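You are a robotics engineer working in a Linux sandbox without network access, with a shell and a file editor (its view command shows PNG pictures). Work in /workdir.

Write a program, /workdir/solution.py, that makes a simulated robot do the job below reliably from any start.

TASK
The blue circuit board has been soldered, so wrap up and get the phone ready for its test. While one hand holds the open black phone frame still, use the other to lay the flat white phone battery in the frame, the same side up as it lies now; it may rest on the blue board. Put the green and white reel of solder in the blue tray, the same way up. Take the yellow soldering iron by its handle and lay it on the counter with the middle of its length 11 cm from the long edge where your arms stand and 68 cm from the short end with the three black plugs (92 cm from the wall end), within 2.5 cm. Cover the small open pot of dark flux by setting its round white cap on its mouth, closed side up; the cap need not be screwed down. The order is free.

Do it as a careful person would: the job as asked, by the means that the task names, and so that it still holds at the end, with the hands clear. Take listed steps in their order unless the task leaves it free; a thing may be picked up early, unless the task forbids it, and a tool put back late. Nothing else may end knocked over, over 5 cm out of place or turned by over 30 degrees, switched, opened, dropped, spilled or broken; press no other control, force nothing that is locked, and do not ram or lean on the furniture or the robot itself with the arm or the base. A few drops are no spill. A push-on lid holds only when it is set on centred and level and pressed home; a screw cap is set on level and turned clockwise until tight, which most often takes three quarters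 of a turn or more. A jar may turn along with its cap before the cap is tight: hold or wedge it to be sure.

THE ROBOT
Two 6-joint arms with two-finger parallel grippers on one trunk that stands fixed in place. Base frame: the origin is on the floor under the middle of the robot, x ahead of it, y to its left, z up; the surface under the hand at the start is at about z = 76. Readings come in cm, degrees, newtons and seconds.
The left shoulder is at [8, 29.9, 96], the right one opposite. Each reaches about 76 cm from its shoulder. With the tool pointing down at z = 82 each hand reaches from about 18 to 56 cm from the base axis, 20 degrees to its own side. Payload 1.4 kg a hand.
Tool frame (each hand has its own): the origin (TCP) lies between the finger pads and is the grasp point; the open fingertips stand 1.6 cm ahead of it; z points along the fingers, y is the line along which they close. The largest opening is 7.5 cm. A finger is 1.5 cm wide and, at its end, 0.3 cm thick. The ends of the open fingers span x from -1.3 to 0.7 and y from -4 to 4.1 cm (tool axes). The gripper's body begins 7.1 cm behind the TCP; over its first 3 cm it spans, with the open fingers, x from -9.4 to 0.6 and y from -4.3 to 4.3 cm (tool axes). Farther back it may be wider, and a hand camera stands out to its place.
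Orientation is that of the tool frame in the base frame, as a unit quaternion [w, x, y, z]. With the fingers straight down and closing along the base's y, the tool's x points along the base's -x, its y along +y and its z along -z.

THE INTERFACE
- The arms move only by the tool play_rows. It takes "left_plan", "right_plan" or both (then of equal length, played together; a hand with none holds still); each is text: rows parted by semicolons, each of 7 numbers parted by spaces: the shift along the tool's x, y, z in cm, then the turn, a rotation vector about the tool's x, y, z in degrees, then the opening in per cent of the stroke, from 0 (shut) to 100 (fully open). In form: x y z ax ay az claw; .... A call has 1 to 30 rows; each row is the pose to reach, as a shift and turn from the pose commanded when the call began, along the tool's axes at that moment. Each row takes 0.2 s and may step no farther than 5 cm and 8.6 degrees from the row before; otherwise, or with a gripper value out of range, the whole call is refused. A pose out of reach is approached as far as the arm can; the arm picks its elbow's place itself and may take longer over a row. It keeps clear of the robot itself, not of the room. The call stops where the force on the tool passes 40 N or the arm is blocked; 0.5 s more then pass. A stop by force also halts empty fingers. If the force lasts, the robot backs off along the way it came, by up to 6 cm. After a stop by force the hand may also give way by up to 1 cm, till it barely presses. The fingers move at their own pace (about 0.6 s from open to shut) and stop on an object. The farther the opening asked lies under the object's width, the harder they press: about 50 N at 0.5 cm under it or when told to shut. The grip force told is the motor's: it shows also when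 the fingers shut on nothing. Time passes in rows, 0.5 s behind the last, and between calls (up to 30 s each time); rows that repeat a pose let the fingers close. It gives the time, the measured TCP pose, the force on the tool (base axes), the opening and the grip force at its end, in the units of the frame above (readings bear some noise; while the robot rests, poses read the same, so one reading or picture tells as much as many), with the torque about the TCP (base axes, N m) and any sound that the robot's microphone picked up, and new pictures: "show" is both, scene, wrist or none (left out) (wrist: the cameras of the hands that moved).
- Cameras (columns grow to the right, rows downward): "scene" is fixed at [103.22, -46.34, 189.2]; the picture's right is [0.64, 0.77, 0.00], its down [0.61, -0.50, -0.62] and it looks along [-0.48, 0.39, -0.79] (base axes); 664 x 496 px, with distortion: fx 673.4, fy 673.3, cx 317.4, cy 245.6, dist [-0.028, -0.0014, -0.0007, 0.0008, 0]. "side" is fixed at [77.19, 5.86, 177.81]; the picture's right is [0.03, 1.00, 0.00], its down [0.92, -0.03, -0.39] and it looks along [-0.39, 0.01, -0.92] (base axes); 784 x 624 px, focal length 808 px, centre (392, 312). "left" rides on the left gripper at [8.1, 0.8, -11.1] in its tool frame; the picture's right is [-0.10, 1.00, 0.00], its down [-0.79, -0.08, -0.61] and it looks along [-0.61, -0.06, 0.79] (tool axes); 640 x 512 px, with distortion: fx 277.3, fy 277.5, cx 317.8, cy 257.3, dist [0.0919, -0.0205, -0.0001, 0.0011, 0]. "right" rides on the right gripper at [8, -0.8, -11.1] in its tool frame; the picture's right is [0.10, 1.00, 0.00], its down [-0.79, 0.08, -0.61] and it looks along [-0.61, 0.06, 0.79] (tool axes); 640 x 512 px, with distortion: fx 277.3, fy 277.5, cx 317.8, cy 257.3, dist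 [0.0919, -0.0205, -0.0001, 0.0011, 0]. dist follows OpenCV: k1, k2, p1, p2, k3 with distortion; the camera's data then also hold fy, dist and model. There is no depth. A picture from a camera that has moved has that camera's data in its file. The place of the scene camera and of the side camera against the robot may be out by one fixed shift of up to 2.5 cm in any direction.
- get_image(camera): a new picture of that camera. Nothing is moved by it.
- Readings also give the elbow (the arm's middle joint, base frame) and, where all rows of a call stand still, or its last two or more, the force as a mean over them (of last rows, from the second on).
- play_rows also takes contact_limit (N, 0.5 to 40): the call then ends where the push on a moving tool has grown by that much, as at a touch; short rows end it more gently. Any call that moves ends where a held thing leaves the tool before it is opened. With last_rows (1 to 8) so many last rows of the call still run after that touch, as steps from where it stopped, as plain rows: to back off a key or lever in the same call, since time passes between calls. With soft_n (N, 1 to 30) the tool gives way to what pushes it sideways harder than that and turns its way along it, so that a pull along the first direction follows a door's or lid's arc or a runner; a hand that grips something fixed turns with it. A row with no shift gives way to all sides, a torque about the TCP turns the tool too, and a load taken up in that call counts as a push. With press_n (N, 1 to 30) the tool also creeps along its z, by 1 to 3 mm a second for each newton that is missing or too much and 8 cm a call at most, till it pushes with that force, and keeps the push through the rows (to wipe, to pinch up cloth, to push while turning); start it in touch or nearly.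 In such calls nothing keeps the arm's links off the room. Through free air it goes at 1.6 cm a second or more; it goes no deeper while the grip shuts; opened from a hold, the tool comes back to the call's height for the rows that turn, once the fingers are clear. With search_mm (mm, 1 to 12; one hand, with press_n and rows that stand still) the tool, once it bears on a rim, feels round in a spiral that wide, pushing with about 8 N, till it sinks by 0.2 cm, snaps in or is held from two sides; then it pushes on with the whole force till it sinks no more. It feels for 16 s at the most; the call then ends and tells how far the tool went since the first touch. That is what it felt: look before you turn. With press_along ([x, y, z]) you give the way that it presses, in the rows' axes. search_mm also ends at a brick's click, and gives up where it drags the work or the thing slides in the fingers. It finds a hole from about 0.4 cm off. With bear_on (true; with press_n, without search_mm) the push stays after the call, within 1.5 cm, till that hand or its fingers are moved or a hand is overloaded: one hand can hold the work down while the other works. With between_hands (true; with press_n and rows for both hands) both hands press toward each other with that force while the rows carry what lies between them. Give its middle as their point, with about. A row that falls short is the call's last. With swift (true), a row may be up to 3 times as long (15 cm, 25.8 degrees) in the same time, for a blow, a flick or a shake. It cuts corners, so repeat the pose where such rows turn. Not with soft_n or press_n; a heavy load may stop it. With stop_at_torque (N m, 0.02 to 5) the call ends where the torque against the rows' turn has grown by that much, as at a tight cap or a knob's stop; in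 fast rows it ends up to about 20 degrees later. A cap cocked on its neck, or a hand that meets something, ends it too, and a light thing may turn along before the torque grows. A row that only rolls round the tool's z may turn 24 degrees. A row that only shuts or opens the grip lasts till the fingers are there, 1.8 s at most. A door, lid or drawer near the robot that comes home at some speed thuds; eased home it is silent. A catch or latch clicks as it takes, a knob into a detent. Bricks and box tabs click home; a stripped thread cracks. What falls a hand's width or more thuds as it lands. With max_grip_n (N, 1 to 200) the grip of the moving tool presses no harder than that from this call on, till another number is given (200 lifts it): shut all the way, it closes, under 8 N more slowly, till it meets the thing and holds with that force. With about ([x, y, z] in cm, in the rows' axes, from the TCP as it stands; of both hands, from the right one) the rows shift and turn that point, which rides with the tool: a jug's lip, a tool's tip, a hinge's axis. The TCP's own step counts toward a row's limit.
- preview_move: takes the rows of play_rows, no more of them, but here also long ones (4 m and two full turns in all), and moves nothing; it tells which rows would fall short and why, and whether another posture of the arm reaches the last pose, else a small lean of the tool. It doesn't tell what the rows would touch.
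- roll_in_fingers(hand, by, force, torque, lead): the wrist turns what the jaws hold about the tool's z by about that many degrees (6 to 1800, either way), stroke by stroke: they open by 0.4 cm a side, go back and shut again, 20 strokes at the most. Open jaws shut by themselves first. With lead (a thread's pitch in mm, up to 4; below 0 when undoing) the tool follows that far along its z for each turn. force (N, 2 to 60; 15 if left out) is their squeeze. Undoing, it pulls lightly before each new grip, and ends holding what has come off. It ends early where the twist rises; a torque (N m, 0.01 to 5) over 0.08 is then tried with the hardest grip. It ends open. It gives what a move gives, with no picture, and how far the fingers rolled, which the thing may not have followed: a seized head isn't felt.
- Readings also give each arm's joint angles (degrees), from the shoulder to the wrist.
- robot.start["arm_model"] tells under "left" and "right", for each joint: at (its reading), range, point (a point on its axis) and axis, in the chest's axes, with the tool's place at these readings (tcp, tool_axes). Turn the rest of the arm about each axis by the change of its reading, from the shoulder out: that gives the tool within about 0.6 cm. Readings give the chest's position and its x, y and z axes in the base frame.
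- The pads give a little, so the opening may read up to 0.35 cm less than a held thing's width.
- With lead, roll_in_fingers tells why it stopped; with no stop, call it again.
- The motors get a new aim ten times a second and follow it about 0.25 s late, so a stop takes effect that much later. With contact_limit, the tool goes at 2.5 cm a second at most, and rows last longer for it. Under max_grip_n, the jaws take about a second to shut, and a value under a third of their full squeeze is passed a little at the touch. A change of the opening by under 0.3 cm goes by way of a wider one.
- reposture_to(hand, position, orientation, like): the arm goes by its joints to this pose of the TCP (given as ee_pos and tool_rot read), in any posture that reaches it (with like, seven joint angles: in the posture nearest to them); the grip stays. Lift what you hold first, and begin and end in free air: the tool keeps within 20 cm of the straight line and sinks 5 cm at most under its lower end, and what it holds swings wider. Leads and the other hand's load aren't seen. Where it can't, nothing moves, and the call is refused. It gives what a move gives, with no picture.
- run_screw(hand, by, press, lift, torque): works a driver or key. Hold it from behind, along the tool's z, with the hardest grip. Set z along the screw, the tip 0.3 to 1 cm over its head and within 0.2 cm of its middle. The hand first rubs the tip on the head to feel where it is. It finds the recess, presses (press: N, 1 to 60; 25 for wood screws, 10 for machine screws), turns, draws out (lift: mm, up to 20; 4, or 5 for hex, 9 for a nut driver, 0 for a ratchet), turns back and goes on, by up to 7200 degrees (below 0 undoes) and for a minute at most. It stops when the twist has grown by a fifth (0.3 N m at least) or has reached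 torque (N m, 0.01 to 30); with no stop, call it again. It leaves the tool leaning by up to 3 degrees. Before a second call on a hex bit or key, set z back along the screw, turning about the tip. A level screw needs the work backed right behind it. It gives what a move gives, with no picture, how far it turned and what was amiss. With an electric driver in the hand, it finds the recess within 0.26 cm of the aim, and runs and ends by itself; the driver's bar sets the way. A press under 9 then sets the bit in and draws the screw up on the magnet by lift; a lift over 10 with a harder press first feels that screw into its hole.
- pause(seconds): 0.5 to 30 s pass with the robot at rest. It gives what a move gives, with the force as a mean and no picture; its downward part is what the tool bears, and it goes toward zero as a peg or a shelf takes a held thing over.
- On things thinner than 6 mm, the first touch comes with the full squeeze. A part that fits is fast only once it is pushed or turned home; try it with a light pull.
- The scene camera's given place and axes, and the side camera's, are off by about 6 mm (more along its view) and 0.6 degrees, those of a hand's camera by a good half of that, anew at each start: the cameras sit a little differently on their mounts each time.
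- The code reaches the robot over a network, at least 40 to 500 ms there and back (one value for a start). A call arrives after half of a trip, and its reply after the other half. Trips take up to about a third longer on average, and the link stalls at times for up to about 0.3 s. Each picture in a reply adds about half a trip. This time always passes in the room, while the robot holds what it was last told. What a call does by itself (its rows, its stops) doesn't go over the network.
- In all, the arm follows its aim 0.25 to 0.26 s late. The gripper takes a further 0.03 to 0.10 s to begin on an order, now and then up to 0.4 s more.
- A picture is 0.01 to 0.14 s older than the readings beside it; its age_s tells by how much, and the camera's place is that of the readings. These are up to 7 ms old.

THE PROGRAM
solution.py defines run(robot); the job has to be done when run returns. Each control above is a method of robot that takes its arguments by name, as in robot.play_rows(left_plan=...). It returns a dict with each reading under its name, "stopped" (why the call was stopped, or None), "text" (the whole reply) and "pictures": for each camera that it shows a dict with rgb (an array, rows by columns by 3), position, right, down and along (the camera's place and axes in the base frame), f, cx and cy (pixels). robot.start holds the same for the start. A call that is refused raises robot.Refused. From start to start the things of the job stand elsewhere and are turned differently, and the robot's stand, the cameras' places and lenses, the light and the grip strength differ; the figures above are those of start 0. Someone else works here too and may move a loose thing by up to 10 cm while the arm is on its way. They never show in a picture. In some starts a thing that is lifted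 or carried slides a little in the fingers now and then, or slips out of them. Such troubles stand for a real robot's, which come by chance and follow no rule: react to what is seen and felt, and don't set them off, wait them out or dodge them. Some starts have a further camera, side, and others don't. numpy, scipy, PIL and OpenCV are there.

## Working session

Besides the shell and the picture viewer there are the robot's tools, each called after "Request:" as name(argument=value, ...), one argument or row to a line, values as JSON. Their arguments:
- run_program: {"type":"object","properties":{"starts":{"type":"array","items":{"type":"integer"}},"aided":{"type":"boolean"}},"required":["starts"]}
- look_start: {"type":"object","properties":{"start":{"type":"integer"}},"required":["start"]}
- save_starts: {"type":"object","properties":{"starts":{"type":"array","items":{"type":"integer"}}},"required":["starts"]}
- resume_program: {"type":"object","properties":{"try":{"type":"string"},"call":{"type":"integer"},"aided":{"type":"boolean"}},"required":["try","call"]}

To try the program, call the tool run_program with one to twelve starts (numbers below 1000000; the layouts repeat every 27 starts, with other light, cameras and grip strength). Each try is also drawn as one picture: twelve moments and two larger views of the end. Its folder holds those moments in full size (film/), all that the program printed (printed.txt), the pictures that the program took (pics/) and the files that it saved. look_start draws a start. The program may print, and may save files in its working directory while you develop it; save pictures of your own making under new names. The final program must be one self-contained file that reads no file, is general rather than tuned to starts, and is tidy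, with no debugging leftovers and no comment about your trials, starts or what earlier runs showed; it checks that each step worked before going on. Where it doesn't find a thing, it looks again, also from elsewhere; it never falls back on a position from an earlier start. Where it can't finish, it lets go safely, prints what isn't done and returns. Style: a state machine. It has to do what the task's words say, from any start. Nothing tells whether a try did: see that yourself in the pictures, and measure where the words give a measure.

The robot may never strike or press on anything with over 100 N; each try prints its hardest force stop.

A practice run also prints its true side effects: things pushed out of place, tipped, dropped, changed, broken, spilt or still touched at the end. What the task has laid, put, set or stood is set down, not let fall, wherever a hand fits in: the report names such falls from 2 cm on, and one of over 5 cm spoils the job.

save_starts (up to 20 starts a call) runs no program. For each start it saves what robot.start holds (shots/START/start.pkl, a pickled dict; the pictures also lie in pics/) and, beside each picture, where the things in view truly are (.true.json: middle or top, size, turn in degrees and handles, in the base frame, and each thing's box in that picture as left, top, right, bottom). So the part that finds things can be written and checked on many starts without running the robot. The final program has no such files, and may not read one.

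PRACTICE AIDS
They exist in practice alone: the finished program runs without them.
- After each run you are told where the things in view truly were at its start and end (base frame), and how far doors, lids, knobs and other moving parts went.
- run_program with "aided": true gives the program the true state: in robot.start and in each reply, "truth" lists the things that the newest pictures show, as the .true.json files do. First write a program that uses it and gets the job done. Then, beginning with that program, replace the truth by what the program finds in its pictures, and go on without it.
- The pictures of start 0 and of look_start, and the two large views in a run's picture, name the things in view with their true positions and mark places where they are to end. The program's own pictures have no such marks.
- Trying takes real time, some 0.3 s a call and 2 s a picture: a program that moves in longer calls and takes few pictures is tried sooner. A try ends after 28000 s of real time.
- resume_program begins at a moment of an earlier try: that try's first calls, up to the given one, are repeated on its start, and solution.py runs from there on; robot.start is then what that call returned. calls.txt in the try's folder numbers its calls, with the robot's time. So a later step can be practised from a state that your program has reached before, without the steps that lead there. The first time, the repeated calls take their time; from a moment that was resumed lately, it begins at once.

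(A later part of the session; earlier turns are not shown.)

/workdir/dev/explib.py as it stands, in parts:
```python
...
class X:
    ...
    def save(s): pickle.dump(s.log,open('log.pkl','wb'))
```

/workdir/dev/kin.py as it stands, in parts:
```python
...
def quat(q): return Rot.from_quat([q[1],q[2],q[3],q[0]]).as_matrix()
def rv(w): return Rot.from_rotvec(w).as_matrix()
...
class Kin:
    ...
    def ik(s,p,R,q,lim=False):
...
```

View /workdir/view/a.png

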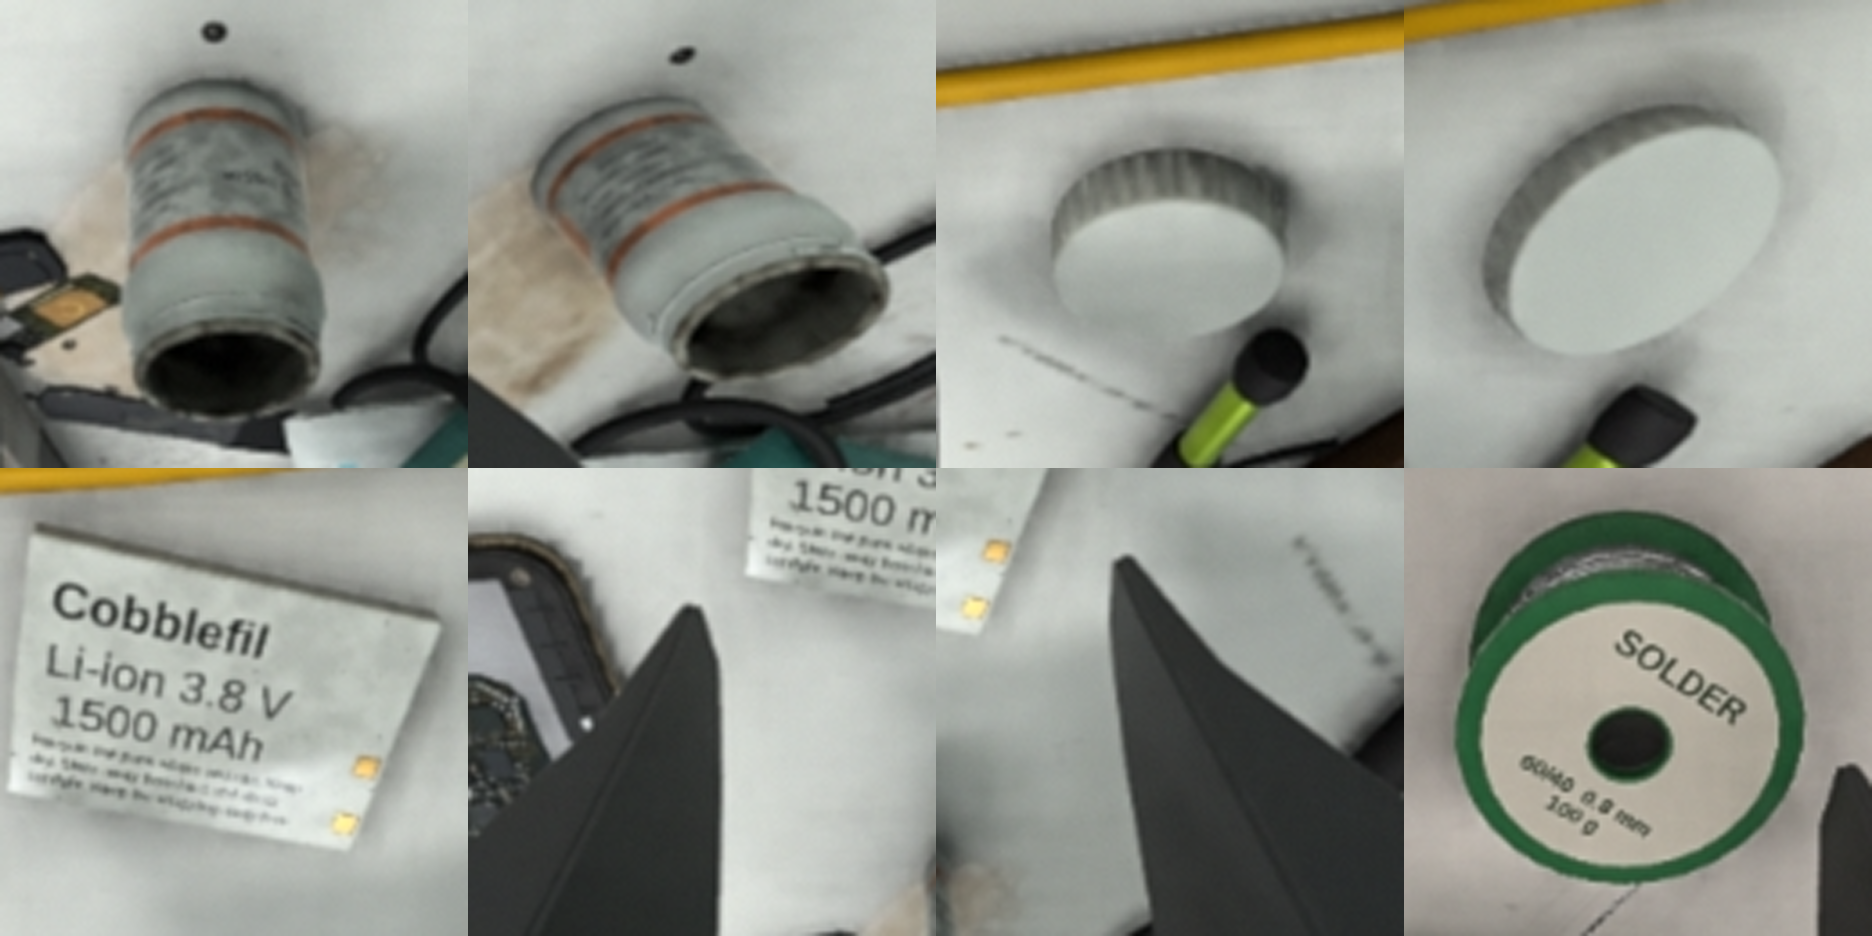

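View /workdir/view/b.png

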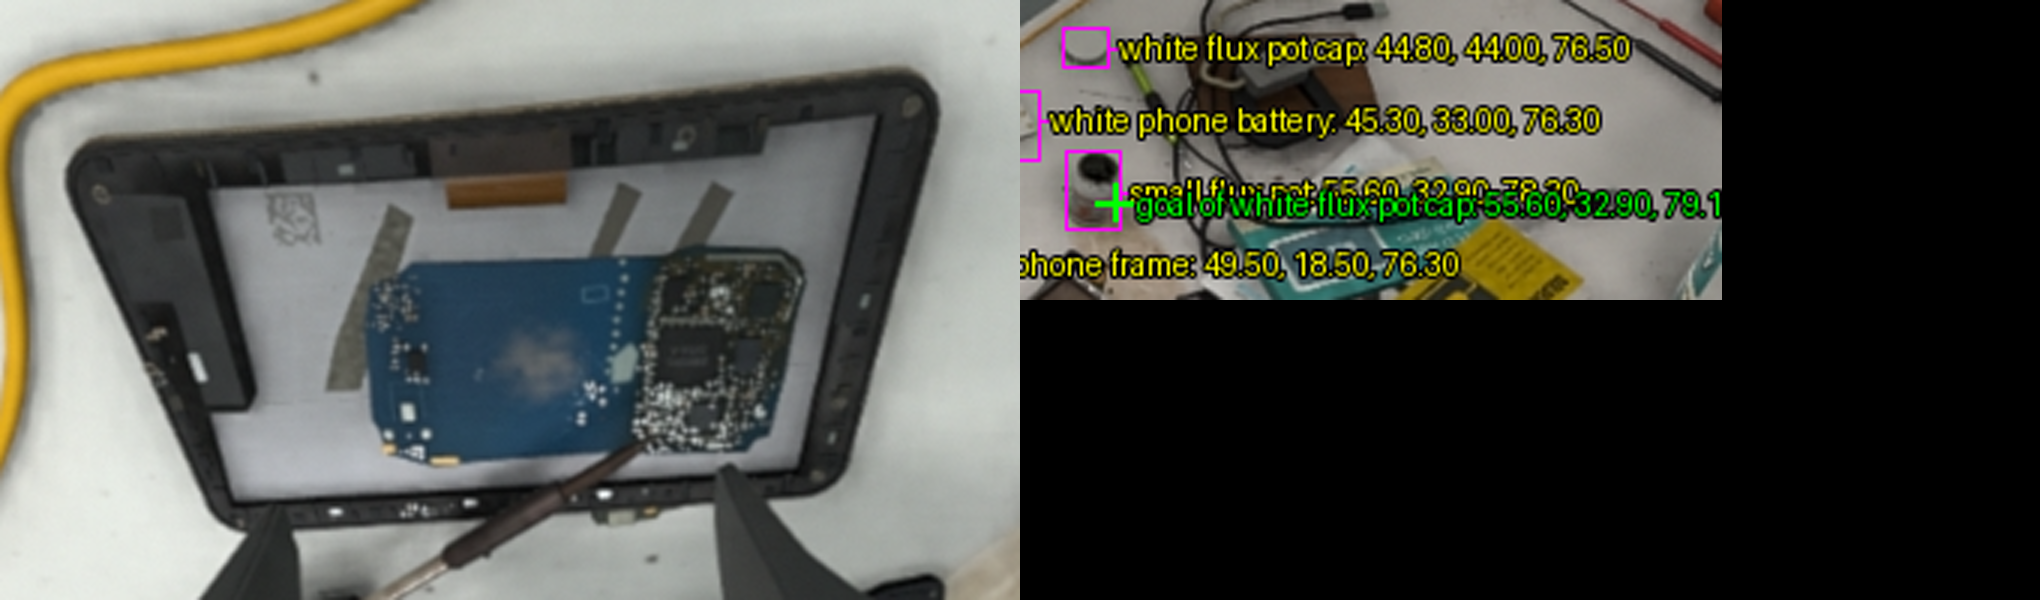

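```bash
cd /workdir; cat > dev/a2.py <<'E'
import sys,pickle; sys.path.insert(0,'dev')
from kin import *
import numpy as np
np.set_printoptions(precision=2,suppress=True,linewidth=200)
L=pickle.load(open(sys.argv[1]+'/log.pkl','rb'))
st=L[0][2]
h='left'
K=Kin(st['arm_model'][h]); qp=K.q0; qcp=K.q0
out=[]
for i,(name,k,o) in enumerate(L[1:]):
    if name=='reposture_to': p=np.array(k['position']);R=quat(k['orientation'])
    if name=='play_rows':
        r=np.array(k[h+'_plan'].split(';')[-1].split(),float)
        p=p+R@r[:3];R=R@rv(np.radians(r[3:6]))
    qr=np.radians(np.array(o[h+'_joint angles'])[K.ix])
    qm,_=K.ik(np.array(o[h+'_ee_pos']),quat(o[h+'_tool_rot']),qr)
    qc,e=K.ik(p,R,qr)
    out.append(np.r_[np.degrees(qc),np.degrees(qm)])
    if i<34 or i>144: print(i,name[:5],'dqc',np.degrees(qc-qcp).round(1),'dq',np.degrees(qm-qp).round(1),'lag',np.degrees(qc-qm),'e',o[h+'_ee_pos']-p,'F',o[h+'_wrist_force'])
    qp=qm;qcp=qc
np.save('dev/e2.npy',out)
E
python3 dev/a2.py runs/004_start0; python3 -c "import matplotlib; print(matplotlib.__version__)"; python3 -c "import torch"; pip list 2>/dev/null | head -40
```

```text
0 repos dqc [  6.6  40.4 -16.9 -23.9   0.4   6.6] dq [  6.5  40.2 -16.5 -23.6   0.1   6.4] lag [ 0.18  0.15 -0.43 -0.25  0.32  0.18] e [-0.29  0.1  -0.02] F [-5.2, 1.1, 0.0]
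1 play_ dqc [ 0.   0.2  0.3 -0.5  0.  -0. ] dq [-0.   0.  -0.1 -0.2 -0.1 -0. ] lag [ 0.19  0.31 -0.08 -0.52  0.39  0.2 ] e [-0.18  0.07  0.23] F [-2.8, 0.1, 0.0]
2 play_ dqc [-0.   0.2  0.3 -0.5  0.  -0. ] dq [ 0.  -0.   0.1 -0.4  0.1  0. ] lag [ 0.16  0.49  0.13 -0.57  0.34  0.16] e [-0.05  0.04  0.43] F [-2.3, 1.0, 1.0]
3 play_ dqc [ 0.   0.2  0.3 -0.4  0.  -0. ] dq [ 0.   0.1  0.  -0.8 -0.   0. ] lag [ 0.16  0.55  0.35 -0.26  0.36  0.16] e [ 0.21 -0.01  0.52] F [1.1, 1.0, 1.3]
4 play_ dqc [-0.   0.2  0.3 -0.4 -0.   0. ] dq [-0.   0.2  0.  -0.2 -0.  -0. ] lag [ 0.17  0.55  0.56 -0.47  0.36  0.17] e [ 0.24 -0.01  0.61] F [0.4, 0.3, 1.8]
5 play_ dqc [-0.   0.2  0.3 -0.4 -0.   0. ] dq [-0.   0.1  0.1 -0.3 -0.  -0. ] lag [ 0.18  0.61  0.69 -0.66  0.36  0.18] e [0.25 0.   0.71] F [-0.4, 1.8, 1.3]
6 play_ dqc [ 0.   0.2  0.2 -0.4  0.  -0. ] dq [ 0.   0.4  0.1 -0.3 -0.   0. ] lag [ 0.18  0.43  0.85 -0.75  0.38  0.18] e [ 0.26 -0.01  0.65] F [-0.3, 0.6, 2.2]
7 play_ dqc [ 0.   0.2  0.2 -0.4 -0.  -0. ] dq [ 0.   0.2  0.4 -0.7  0.   0. ] lag [ 0.15  0.48  0.69 -0.53  0.36  0.15] e [ 0.28 -0.03  0.61] F [0.2, 0.6, 1.2]
8 play_ dqc [-0.   0.2  0.2 -0.4 -0.   0. ] dq [ 0.   0.3 -0.1 -0.   0.1  0. ] lag [ 0.14  0.35  1.01 -0.96  0.28  0.14] e [ 0.25 -0.01  0.66] F [-1.0, -0.1, 1.5]
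9 play_ dqc [ 0.  -0.2 -0.2  0.4  0.  -0. ] dq [-0. -0.  0. -0. -0. -0.] lag [ 0.15  0.18  0.74 -0.52  0.28  0.15] e [0.24 0.   0.42] F [-0.7, 1.0, 0.2]
10 play_ dqc [-0.  -0.2 -0.2  0.4 -0.  -0. ] dq [-0.  -0.1  0.1 -0.  -0.  -0. ] lag [ 0.16  0.06  0.37 -0.04  0.28  0.16] e [0.21 0.01 0.18] F [-1.0, 1.3, 0.6]
11 play_ dqc [-0.  -0.2 -0.2  0.4 -0.   0. ] dq [-0.  -0.   0.1  0.1 -0.  -0. ] lag [ 0.17 -0.12  0.01  0.29  0.32  0.17] e [ 0.1   0.03 -0.1 ] F [-1.3, 1.2, 0.3]
12 play_ dqc [-0.  -0.2 -0.3  0.4 -0.   0. ] dq [-0.   0.  -0.1  0.8  0.  -0. ] lag [ 0.22 -0.33 -0.1  -0.09  0.32  0.22] e [-0.16  0.11 -0.25] F [-2.0, 1.0, 0.5]
13 play_ dqc [-0.  -0.2 -0.3  0.4 -0.   0. ] dq [-0.   0.1 -0.1  0.2 -0.   0.1] lag [ 0.24 -0.59 -0.28  0.11  0.36  0.13] e [-0.23  0.12 -0.5 ] F [-1.5, 1.2, -1.6]
14 play_ dqc [-0.  -0.2 -0.3  0.4 -0.   0. ] dq [-0.  -0.1 -0.3  0.4 -0.  -0. ] lag [ 0.28 -0.71 -0.3   0.14  0.37  0.17] e [-0.25  0.15 -0.59] F [-1.0, -0.1, -1.8]
15 play_ dqc [-0.  -0.2 -0.3  0.5 -0.   0. ] dq [ 0.1 -0.1  0.   0.3  0.1 -0. ] lag [ 0.19 -0.78 -0.6   0.26  0.3   0.2 ] e [-0.38  0.13 -0.75] F [-0.6, 0.8, -2.5]
16 play_ dqc [-0.  -0.2 -0.3  0.5 -0.  -0. ] dq [ 0.1  0.2 -1.   0.8 -0.   0.1] lag [ 0.14 -1.15  0.15 -0.11  0.3   0.14] e [-0.22  0.06 -0.72] F [4.9, -0.3, -2.5]
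17 play_ dqc [-0.  -0.2 -0.3  0.5 -0.   0. ] dq [-0.  -0.3  0.2  0.1  0.  -0. ] lag [ 0.15 -1.02 -0.35  0.25  0.3   0.15] e [-0.3   0.08 -0.83] F [2.9, -0.2, -2.1]
18 play_ dqc [-0.  -0.2 -0.3  0.5 -0.  -0. ] dq [-0.1 -0.1 -0.6  0.7  0.  -0.1] lag [ 0.21 -1.08 -0.05  0.02  0.3   0.21] e [-0.24  0.12 -0.75] F [2.2, -0.8, -2.3]
19 play_ dqc [-0.  -0.2 -0.3  0.5 -0.   0. ] dq [ 0.1 -0.1 -0.2  0.5 -0.   0.1] lag [ 0.14 -1.14 -0.17 -0.03  0.34  0.14] e [-0.34  0.07 -0.83] F [1.0, -0.8, -1.5]
20 play_ dqc [ 0.  -0.2 -0.3  0.5  0.   0. ] dq [-0.1 -0.2  0.1  0.1  0.  -0.1] lag [ 0.2  -1.05 -0.54  0.37  0.32  0.2 ] e [-0.34  0.12 -0.93] F [-0.1, -0.3, -1.1]
21 play_ dqc [-0.  -0.2 -0.3  0.5 -0.   0. ] dq [ 0.  -0.1 -0.5  0.6 -0.   0. ] lag [ 0.18 -1.1  -0.39  0.26  0.32  0.18] e [-0.31  0.1  -0.9 ] F [0.7, 0.1, -2.1]
22 play_ dqc [ 0.  -0.1 -0.3  0.5  0.  -0. ] dq [-0.   0.1 -1.2  1.   0.   0.1] lag [ 0.18 -1.36  0.49 -0.25  0.3   0.07] e [-0.11  0.07 -0.73] F [4.3, -0.7, -1.1]
23 play_ dqc [ 0.  -0.1 -0.3  0.5  0.   0. ] dq [ 0.  -0.1 -0.1  0.3 -0.  -0.1] lag [ 0.14 -1.41  0.28 -0.1   0.32  0.15] e [-0.17  0.05 -0.85] F [-0.3, 0.7, -1.9]
24 play_ dqc [-0.  -0.1 -0.3  0.5 -0.   0. ] dq [-0.  -0.  -0.3  0.3  0.  -0. ] lag [ 0.15 -1.5   0.22  0.06  0.32  0.15] e [-0.15  0.05 -0.95] F [-1.2, -0.2, -3.1]
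25 play_ dqc [ 0.   0.1  0.3 -0.5  0.  -0. ] dq [ 0.   0.  -0.1  0.  -0.   0. ] lag [ 0.12 -1.4   0.62 -0.44  0.32  0.13] e [-0.14  0.03 -0.7 ] F [0.3, 0.8, -1.7]
26 play_ dqc [-0.   0.1  0.3 -0.5 -0.  -0. ] dq [-0.  -0.1  0.1 -0.3  0.   0. ] lag [ 0.13 -1.19  0.83 -0.64  0.28  0.13] e [-0.07  0.03 -0.47] F [4.7, -0.7, -0.4]
27 play_ dqc [ 0.   0.1  0.3 -0.5  0.   0. ] dq [-0.  -0.   0.2 -0.4 -0.1 -0. ] lag [ 0.14 -1.01  0.95 -0.69  0.36  0.14] e [ 0.    0.01 -0.3 ] F [5.1, -0.8, 0.4]
28 play_ dqc [-0.   0.2  0.3 -0.5 -0.  -0. ] dq [-0.  -0.   0.6 -0.5 -0.  -0. ] lag [ 0.19 -0.85  0.62 -0.63  0.37  0.19] e [-0.11  0.06 -0.31] F [4.9, -0.7, -0.4]
29 play_ dqc [ 0.   0.2  0.3 -0.5  0.   0. ] dq [ 0.1 -0.1  0.4 -0.7  0.1  0.1] lag [ 0.12 -0.6   0.5  -0.43  0.32  0.12] e [-0.04  0.01 -0.2 ] F [6.2, -1.1, 0.7]
30 play_ dqc [ 0.   0.2  0.3 -0.5  0.  -0. ] dq [ 0.   0.   0.1 -0.3  0.   0. ] lag [ 0.11 -0.49  0.65 -0.58  0.3   0.11] e [ 0.    0.   -0.06] F [4.4, -0.8, 0.6]
31 play_ dqc [ 0.   0.2  0.3 -0.5  0.   0. ] dq [ 0.   0.   0.5 -0.7  0.   0. ] lag [ 0.09 -0.36  0.41 -0.35  0.28  0.09] e [-0.01 -0.01 -0.07] F [3.9, 0.1, -0.2]
32 play_ dqc [ 0.   0.2  0.3 -0.5  0.  -0. ] dq [-0.  -0.1  0.4 -0.4 -0.1 -0. ] lag [ 0.1  -0.1   0.32 -0.39  0.38  0.1 ] e [-0.02 -0.03  0.08] F [6.1, -0.7, 0.2]
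33 play_ dqc [ 0.1 -0.6  1.1 -0.5 -0.   0.1] dq [-0.  -0.2  1.2 -0.4  0.  -0. ] lag [ 0.16 -0.53  0.21 -0.43  0.36  0.16] e [-0.18  0.05 -0.25] F [4.1, 0.0, -0.3]
145 play_ dqc [ 0.  -1.7 -4.   5.7  0.   0. ] dq [-0.1 -1.  -3.2  5.7 -0.1 -0.3] lag [ 0.07 -0.48 -1.09  0.3   0.1  -0.16] e [-0.49  0.09 -0.73] F [5.5, -0.6, -1.0]
146 pause dqc [0. 0. 0. 0. 0. 0.] dq [ 0.   0.1 -0.1  0.1  0.1  0. ] lag [ 0.03 -0.55 -0.96  0.23 -0.02 -0.2 ] e [-0.47  0.09 -0.73] F [2.1, -0.8, -1.5]
147 pause dqc [0. 0. 0. 0. 0. 0.] dq [-0.   0.  -0.1  0.1  0.  -0. ] lag [ 0.03 -0.58 -0.83  0.13 -0.02 -0.19] e [-0.45  0.09 -0.7 ] F [1.2, -0.4, -1.4]
148 play_ dqc [-0.   1.7  4.  -5.7 -0.  -0. ] dq [ 0.   0.2  3.1 -5.9 -0.  -0.1] lag [ 0.    0.89  0.07  0.33  0.02 -0.11] e [ 0.36 -0.07  0.61] F [0.4, 0.2, 1.7]
149 pause dqc [0. 0. 0. 0. 0. 0.] dq [-0.   0.1 -0.1  0.1 -0.  -0. ] lag [ 0.02  0.79  0.2   0.18  0.04 -0.09] e [ 0.35 -0.06  0.6 ] F [-1.2, -0.6, 1.8]
150 pause dqc [0. 0. 0. 0. 0. 0.] dq [ 0.  -0.   0.1 -0.1  0.1  0. ] lag [-0.01  0.8   0.11  0.24 -0.08 -0.12] e [ 0.33 -0.05  0.57] F [-0.9, 0.1, 1.7]
151 play_ dqc [ 0.  -1.7 -4.   5.7  0.   0. ] dq [-0.   0.1 -3.5  5.7 -0.  -0. ] lag [ 0.02 -1.03 -0.36  0.22 -0.04 -0.1 ] e [-0.26  0.06 -0.85] F [6.1, -1.0, -2.2]
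152 pause dqc [0. 0. 0. 0. 0. 0.] dq [ 0.  0. -0.  0. -0.  0.] lag [ 0.01 -1.07 -0.32  0.22 -0.04 -0.11] e [-0.25  0.05 -0.86] F [0.9, 0.2, -1.8]
153 pause dqc [ 0.  0. -0.  0. -0. -0.] dq [ 0.  -0.1  0.1 -0.1  0.   0. ] lag [ 0.01 -0.98 -0.39  0.31 -0.06 -0.11] e [-0.23  0.05 -0.83] F [1.9, -0.6, -1.2]
154 play_ dqc [-0.   1.7  4.  -5.7 -0.  -0. ] dq [ 0.   0.2  2.8 -4.9 -0.  -0.1] lag [-0.04  0.52  0.76 -0.47 -0.02 -0.04] e [ 0.31 -0.08  0.66] F [0.2, -0.6, 1.1]
155 pause dqc [0. 0. 0. 0. 0. 0.] dq [ 0.  -0.   0.1 -0.   0.   0. ] lag [-0.04  0.54  0.7  -0.43 -0.02 -0.04] e [ 0.3  -0.08  0.65] F [0.1, 0.1, 1.5]
156 pause dqc [0. 0. 0. 0. 0. 0.] dq [ 0.  -0.   0.1 -0.1  0.   0. ] lag [-0.05  0.58  0.59 -0.36 -0.02 -0.05] e [ 0.28 -0.08  0.63] F [-0.2, 0.0, 2.7]
157 play_ dqc [-0.  -1.7 -4.   5.7 -0.   0. ] dq [-0.1 -0.1 -3.   5.1  0.  -0. ] lag [ 0.07 -1.02 -0.4   0.26 -0.04 -0.05] e [-0.26  0.1  -0.86] F [-0.1, -0.7, -1.0]
158 pause dqc [0. 0. 0. 0. 0. 0.] dq [-0.   0.  -0.1  0.   0.  -0. ] lag [ 0.07 -1.04 -0.34  0.22 -0.04 -0.04] e [-0.25  0.1  -0.85] F [0.9, -0.3, -1.7]
159 pause dqc [0. 0. 0. 0. 0. 0.] dq [-0.   0.  -0.1  0.1  0.  -0. ] lag [ 0.07 -1.08 -0.21  0.12 -0.04 -0.04] e [-0.23  0.1  -0.82] F [1.3, -0.7, -2.6]
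160 play_ dqc [ 0.   1.7  4.  -5.7  0.  -0. ] dq [ 0.   0.2  3.1 -5.1 -0.   0. ] lag [ 0.03  0.48  0.65 -0.43 -0.   -0.09] e [ 0.27 -0.03  0.59] F [-0.4, 0.6, 2.7]
161 pause dqc [0. 0. 0. 0. 0. 0.] dq [-0.  -0.   0.1 -0.  -0.  -0. ] lag [ 0.04  0.5   0.59 -0.39 -0.   -0.07] e [ 0.26 -0.02  0.58] F [0.3, 0.1, 0.1]
162 pause dqc [0. 0. 0. 0. 0. 0.] dq [-0.   0.1 -0.1  0.1 -0.  -0. ] lag [ 0.04  0.39  0.72 -0.53  0.02 -0.07] e [ 0.25 -0.02  0.56] F [0.3, 0.4, 1.6]Traceback (most recent call last):
  File "<string>", line 1, in <module>
    import matplotlib; print(matplotlib.__version__)
    ^^^^^^^^^^^^^^^^^
ModuleNotFoundError: No module named 'matplotlib'
Traceback (most recent call last):
  File "<string>", line 1, in <module>
    import torch
ModuleNotFoundError: No module named 'torch'
```

```bash
cd /workdir; cat > dev/a2.py <<'E'
import sys,pickle; sys.path.insert(0,'dev')
from kin import *
import numpy as np
np.set_printoptions(precision=2,suppress=True,linewidth=200)
L=pickle.load(open(sys.argv[1]+'/log.pkl','rb'))
st=L[0][2]
h='left'
K=Kin(st['arm_model'][h]); qp=K.q0; qcp=K.q0
out=[]
for i,(name,k,o) in enumerate(L[1:]):
    if name=='reposture_to': p=np.array(k['position']);R=quat(k['orientation'])
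    if name=='play_rows':
        r=np.array(k[h+'_plan'].split(';')[-1].split(),float)
        p=p+R@r[:3];R=R@rv(np.radians(r[3:6]))
    qr=np.radians(np.array(o[h+'_joint angles'])[K.ix])
    qm,_=K.ik(np.array(o[h+'_ee_pos']),quat(o[h+'_tool_rot']),qr)
    qc,e=K.ik(p,R,qr)
    out.append(np.r_[np.degrees(qc),np.degrees(qm)])
    if 8<i<25 or 38<i<58 or 70<i<88: print(i,'qc',np.degrees(qc)[:5],'qr',np.degrees(qr)[:5].round(1),'qm-qr',np.degrees(qm-qr)[:5],'e',o[h+'_ee_pos']-p,o[h+'_tool_rot'])
    qp=qm;qcp=qc
E
python3 dev/a2.py runs/004_start0
```

```text
9 qc [ 9.49 48.02 74.42 57.55 90.  ] qr [ 9.3 47.8 73.8 57.9 89.7] qm-qr [ 0.03  0.04 -0.11  0.18  0.02] e [0.24 0.   0.42] [0.003, 0.0, 1.0, -0.003]
10 qc [ 9.49 47.82 74.18 57.99 90.  ] qr [ 9.3 47.8 73.8 58.  89.7] qm-qr [ 0.03 -0.04  0.01  0.03  0.02] e [0.21 0.01 0.18] [0.003, 0.0, 1.0, -0.003]
11 qc [ 9.49 47.63 73.94 58.43 90.  ] qr [ 9.3 47.8 73.8 58.3 89.7] qm-qr [ 0.01 -0.05  0.13 -0.15 -0.02] e [ 0.1   0.03 -0.1 ] [0.001, 0.0, 1.0, -0.003]
12 qc [ 9.49 47.44 73.68 58.87 90.  ] qr [ 9.3 47.8 73.7 59.  89.7] qm-qr [-0.03 -0.03  0.09 -0.03 -0.02] e [-0.16  0.11 -0.25] [-0.005, 0.0, 1.0, -0.002]
13 qc [ 9.49 47.25 73.42 59.32 90.  ] qr [ 9.3 47.8 73.7 59.2 89.7] qm-qr [-0.06  0.04  0.01  0.   -0.06] e [-0.23  0.12 -0.5 ] [-0.007, -0.001, 1.0, -0.002]
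14 qc [ 9.49 47.07 73.16 59.77 90.  ] qr [ 9.2 47.8 73.4 59.7 89.7] qm-qr [ 0.   -0.02  0.06 -0.07 -0.07] e [-0.25  0.15 -0.59] [-0.008, -0.001, 1.0, -0.002]
15 qc [ 9.49 46.9  72.88 60.22 90.  ] qr [ 9.3 47.8 73.3 60.1 89.7] qm-qr [-0.01 -0.13  0.18 -0.14  0.  ] e [-0.38  0.13 -0.75] [-0.01, 0.0, 1.0, -0.001]
16 qc [ 9.49 46.72 72.6  60.67 90.  ] qr [ 9.3 47.8 72.6 60.7 89.7] qm-qr [ 0.05  0.08 -0.15  0.08  0.  ] e [-0.22  0.06 -0.72] [-0.01, 0.0, 1.0, -0.001]
17 qc [ 9.49 46.56 72.31 61.13 90.  ] qr [ 9.3 47.6 72.6 60.9 89.7] qm-qr [ 0.04 -0.02  0.06 -0.03  0.  ] e [-0.3   0.08 -0.83] [-0.01, 0.0, 1.0, -0.001]
18 qc [ 9.49 46.39 72.02 61.59 90.  ] qr [ 9.3 47.5 72.1 61.6 89.7] qm-qr [-0.02 -0.03 -0.03 -0.03  0.  ] e [-0.24  0.12 -0.75] [-0.01, 0.0, 1.0, -0.001]
19 qc [ 9.49 46.23 71.72 62.05 90.  ] qr [ 9.3 47.4 71.9 62.1 89.7] qm-qr [ 0.05 -0.02 -0.02 -0.03 -0.04] e [-0.34  0.07 -0.83] [-0.012, 0.0, 1.0, -0.001]
20 qc [ 9.49 46.08 71.41 62.51 90.  ] qr [ 9.3 47.2 71.7 62.3 89.7] qm-qr [-0.01 -0.07  0.25 -0.16 -0.02] e [-0.34  0.12 -0.93] [-0.011, 0.0, 1.0, -0.001]
21 qc [ 9.49 45.93 71.09 62.98 90.  ] qr [ 9.3 47.1 71.4 62.8 89.7] qm-qr [ 0.01 -0.07  0.08 -0.08 -0.02] e [-0.31  0.1  -0.9 ] [-0.011, 0.0, 1.0, -0.001]
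22 qc [ 9.49 45.78 70.76 63.45 90.  ] qr [ 9.3 47.1 70.3 63.7 89.7] qm-qr [ 0.    0.04 -0.03  0.    0.  ] e [-0.11  0.07 -0.73] [-0.01, -0.001, 1.0, -0.001]
23 qc [ 9.49 45.64 70.43 63.92 90.  ] qr [ 9.4 47.1 70.1 64.1 89.7] qm-qr [-0.06 -0.05  0.05 -0.08 -0.02] e [-0.17  0.05 -0.85] [-0.011, 0.0, 1.0, -0.001]
24 qc [ 9.49 45.5  70.09 64.4  90.  ] qr [ 9.3 47.  69.9 64.3 89.7] qm-qr [ 0.04  0.01 -0.03  0.04 -0.02] e [-0.15  0.05 -0.95] [-0.011, 0.0, 1.0, -0.001]
39 qc [ 9.86 42.69 79.75 57.56 90.  ] qr [ 9.6 43.7 79.3 58.  89.7] qm-qr [ 0.04  0.05 -0.08  0.03  0.01] e [-0.12  0.11 -0.47] [-0.009, 0.0, 1.0, -0.001]
40 qc [ 9.92 42.14 80.71 57.15 90.  ] qr [ 9.7 43.  80.5 57.5 89.7] qm-qr [-0.01  0.01  0.01 -0.03  0.01] e [-0.2   0.13 -0.47] [-0.009, 0.0, 1.0, -0.001]
41 qc [ 9.86 42.69 79.75 57.56 90.  ] qr [ 9.7 43.1 80.4 57.6 89.7] qm-qr [-0.04  0.03 -0.11  0.08 -0.01] e [-0.44  0.14 -0.46] [-0.01, 0.0, 1.0, -0.001]
42 qc [ 9.81 43.24 78.77 57.98 90.  ] qr [ 9.6 43.1 79.1 58.  89.7] qm-qr [-0.04  0.08 -0.15  0.15 -0.1 ] e [-0.14  0.09  0.  ] [-0.003, -0.001, 1.0, -0.003]
43 qc [ 9.75 43.81 77.78 58.41 90.  ] qr [ 9.6 43.2 78.  58.4 89.7] qm-qr [-0.03 -0.01  0.03 -0.03  0.02] e [0.02 0.05 0.32] [0.003, -0.001, 1.0, -0.003]
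44 qc [ 9.7  44.38 76.78 58.84 90.  ] qr [ 9.6 44.  76.7 58.9 89.7] qm-qr [-0.05 -0.08  0.14 -0.06  0.02] e [0.07 0.01 0.29] [0.003, -0.001, 1.0, -0.003]
45 qc [ 9.64 44.95 75.76 59.29 90.  ] qr [ 9.5 44.4 76.1 59.2 89.7] qm-qr [-0.01  0.06 -0.05  0.01 -0.  ] e [-0.01  0.02  0.23] [0.002, -0.002, 1.0, -0.003]
46 qc [ 9.59 45.53 74.72 59.74 90.  ] qr [ 9.5 45.  74.9 59.7 89.7] qm-qr [-0.   -0.02  0.09 -0.07  0.02] e [ 0.02 -0.03  0.28] [0.003, -0.002, 1.0, -0.003]
47 qc [ 9.54 46.13 73.67 60.2  90.  ] qr [ 9.4 45.9 73.2 60.5 89.7] qm-qr [ 0.02 -0.06  0.05  0.01  0.02] e [ 0.16 -0.03  0.37] [0.003, -0.002, 1.0, -0.003]
48 qc [ 9.49 46.72 72.6  60.67 90.  ] qr [ 9.4 46.3 72.6 60.8 89.7] qm-qr [ 0.03 -0.12  0.09 -0.07  0.02] e [ 0.04 -0.06  0.35] [0.003, -0.002, 1.0, -0.003]
49 qc [ 9.43 47.33 71.51 61.15 90.  ] qr [ 9.4 46.8 71.6 61.2 89.7] qm-qr [ 0.03 -0.08  0.18 -0.09  0.02] e [ 0.   -0.1   0.33] [0.003, -0.002, 1.0, -0.003]
50 qc [ 9.38 47.95 70.41 61.64 90.  ] qr [ 9.4 47.7 70.1 61.9 89.7] qm-qr [ 0.08 -0.13  0.15 -0.12  0.02] e [ 0.08 -0.19  0.33] [0.003, -0.002, 1.0, -0.003]
51 qc [ 9.33 48.57 69.28 62.15 90.  ] qr [ 9.4 48.2 69.1 62.3 89.7] qm-qr [ 0.07 -0.02  0.13 -0.1   0.02] e [ 0.06 -0.22  0.3 ] [0.003, -0.002, 1.0, -0.003]
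52 qc [ 9.28 49.21 68.13 62.66 90.  ] qr [ 9.4 48.7 68.2 62.7 89.7] qm-qr [ 0.   -0.07  0.14 -0.07  0.02] e [ 0.   -0.2   0.33] [0.003, -0.002, 1.0, -0.003]
53 qc [ 9.23 49.85 66.95 63.19 90.  ] qr [ 9.3 49.4 66.9 63.4 89.7] qm-qr [-0.01 -0.11  0.18 -0.16  0.02] e [ 0.02 -0.15  0.36] [0.003, -0.002, 1.0, -0.003]
54 qc [ 9.18 50.51 65.75 63.73 90.  ] qr [ 9.3 50.1 65.5 64.  89.7] qm-qr [-0.03 -0.01  0.1  -0.09  0.02] e [ 0.07 -0.18  0.37] [0.003, -0.002, 1.0, -0.003]
55 qc [ 9.14 51.18 64.53 64.29 90.  ] qr [ 9.3 50.7 64.7 64.3 89.7] qm-qr [-0.03 -0.01  0.01 -0.1   0.02] e [ 0.02 -0.22  0.28] [0.003, -0.002, 1.0, -0.003]
56 qc [ 9.09 51.86 63.27 64.86 90.  ] qr [ 9.2 51.4 63.3 64.9 89.7] qm-qr [-0.05 -0.07  0.16 -0.08  0.02] e [ 0.02 -0.16  0.32] [0.003, -0.002, 1.0, -0.003]
57 qc [ 9.14 51.18 64.53 64.29 90.  ] qr [ 9.1 51.3 63.4 64.8 89.7] qm-qr [ 0.05 -0.12  0.3  -0.19  0.03] e [ 0.27 -0.15  0.32] [0.004, -0.002, 1.0, -0.003]
71 qc [ 7.3  46.1  73.71 60.18 90.  ] qr [ 7.5 47.6 72.7 60.9 89.8] qm-qr [ 0.02  0.02 -0.12  0.02 -0.07] e [-0.07 -0.26 -0.58] [-0.01, -0.002, 1.0, -0.001]
72 qc [ 6.99 46.03 73.84 60.12 90.  ] qr [ 7.2 47.4 73.  60.7 89.8] qm-qr [ 0.01 -0.03 -0.01 -0.05 -0.04] e [-0.09 -0.26 -0.57] [-0.009, -0.002, 1.0, -0.001]
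73 qc [ 7.3  46.1  73.71 60.18 90.  ] qr [ 7.4 47.4 73.  60.7 89.8] qm-qr [ 0.04  0.07 -0.19  0.14 -0.06] e [-0.12 -0.17 -0.56] [-0.01, 0.0, 1.0, -0.001]
74 qc [ 7.61 46.18 73.57 60.24 90.  ] qr [ 7.5 47.4 72.9 60.7 89.8] qm-qr [ 0.    0.06 -0.07  0.13 -0.06] e [-0.13  0.03 -0.56] [-0.01, 0.0, 1.0, -0.001]
75 qc [ 7.93 46.26 73.43 60.31 90.  ] qr [ 7.6 47.4 72.9 60.6 89.8] qm-qr [-0.    0.06 -0.08  0.12 -0.05] e [-0.09  0.2  -0.57] [-0.009, 0.0, 1.0, -0.001]
76 qc [ 8.24 46.35 73.27 60.37 90.  ] qr [ 8.  47.4 72.9 60.7 89.8] qm-qr [-0.05  0.08 -0.13  0.06 -0.06] e [-0.12  0.17 -0.56] [-0.009, 0.0, 1.0, -0.001]
77 qc [ 8.55 46.44 73.11 60.44 90.  ] qr [ 8.2 47.4 72.9 60.7 89.8] qm-qr [ 0.02  0.04 -0.1   0.05 -0.06] e [-0.16  0.21 -0.55] [-0.009, 0.0, 1.0, -0.001]
78 qc [ 8.86 46.53 72.95 60.52 90.  ] qr [ 8.6 47.4 72.9 60.7 89.7] qm-qr [ 0.02  0.   -0.12  0.11  0.03] e [-0.21  0.15 -0.51] [-0.009, 0.0, 1.0, -0.001]
79 qc [ 9.17 46.62 72.78 60.59 90.  ] qr [ 9.  47.4 72.9 60.6 89.7] qm-qr [-0.03  0.04 -0.09  0.15  0.03] e [-0.25  0.12 -0.55] [-0.009, 0.0, 1.0, -0.001]
80 qc [ 9.49 46.72 72.6  60.67 90.  ] qr [ 9.3 47.4 72.6 60.7 89.7] qm-qr [ 0.02 -0.01  0.06  0.01  0.06] e [-0.19  0.09 -0.47] [-0.007, 0.0, 1.0, -0.001]
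81 qc [ 9.8  46.83 72.42 60.75 90.  ] qr [ 9.6 47.4 72.4 60.8 89.7] qm-qr [-0.04 -0.11  0.17 -0.13 -0.02] e [-0.13  0.12 -0.37] [-0.005, 0.0, 1.0, -0.002]
82 qc [10.11 46.93 72.23 60.84 90.  ] qr [ 9.8 47.4 72.1 60.9 89.7] qm-qr [-0.01 -0.09  0.2  -0.21  0.02] e [-0.03  0.18 -0.29] [-0.003, 0.0, 1.0, -0.002]
83 qc [10.41 47.04 72.03 60.92 90.  ] qr [10.3 47.4 72.1 60.9 89.7] qm-qr [-0.05 -0.13  0.2  -0.17  0.01] e [-0.1   0.07 -0.26] [-0.003, 0.0, 1.0, -0.002]
84 qc [10.72 47.15 71.83 61.01 90.  ] qr [10.6 47.4 72.  61.  89.7] qm-qr [-0.01 -0.05  0.08 -0.14  0.01] e [-0.11  0.04 -0.23] [-0.003, 0.0, 1.0, -0.002]
85 qc [11.03 47.27 71.62 61.1  90.  ] qr [10.9 47.4 71.9 61.1 89.7] qm-qr [-0.05  0.05 -0.04 -0.   -0.01] e [-0.15  0.08 -0.2 ] [-0.004, 0.0, 1.0, -0.002]
86 qc [11.34 47.39 71.41 61.2  90.  ] qr [11.1 47.4 71.3 61.4 89.7] qm-qr [-0.04  0.07 -0.08 -0.04 -0.06] e [0.04 0.11 0.03] [-0.001, 0.0, 1.0, -0.003]
87 qc [11.64 47.51 71.18 61.3  90.  ] qr [11.3 47.4 71.3 61.3 89.7] qm-qr [-0.05  0.02  0.03 -0.   -0.06] e [-0.01  0.22  0.02] [-0.001, 0.0, 1.0, -0.003]
```

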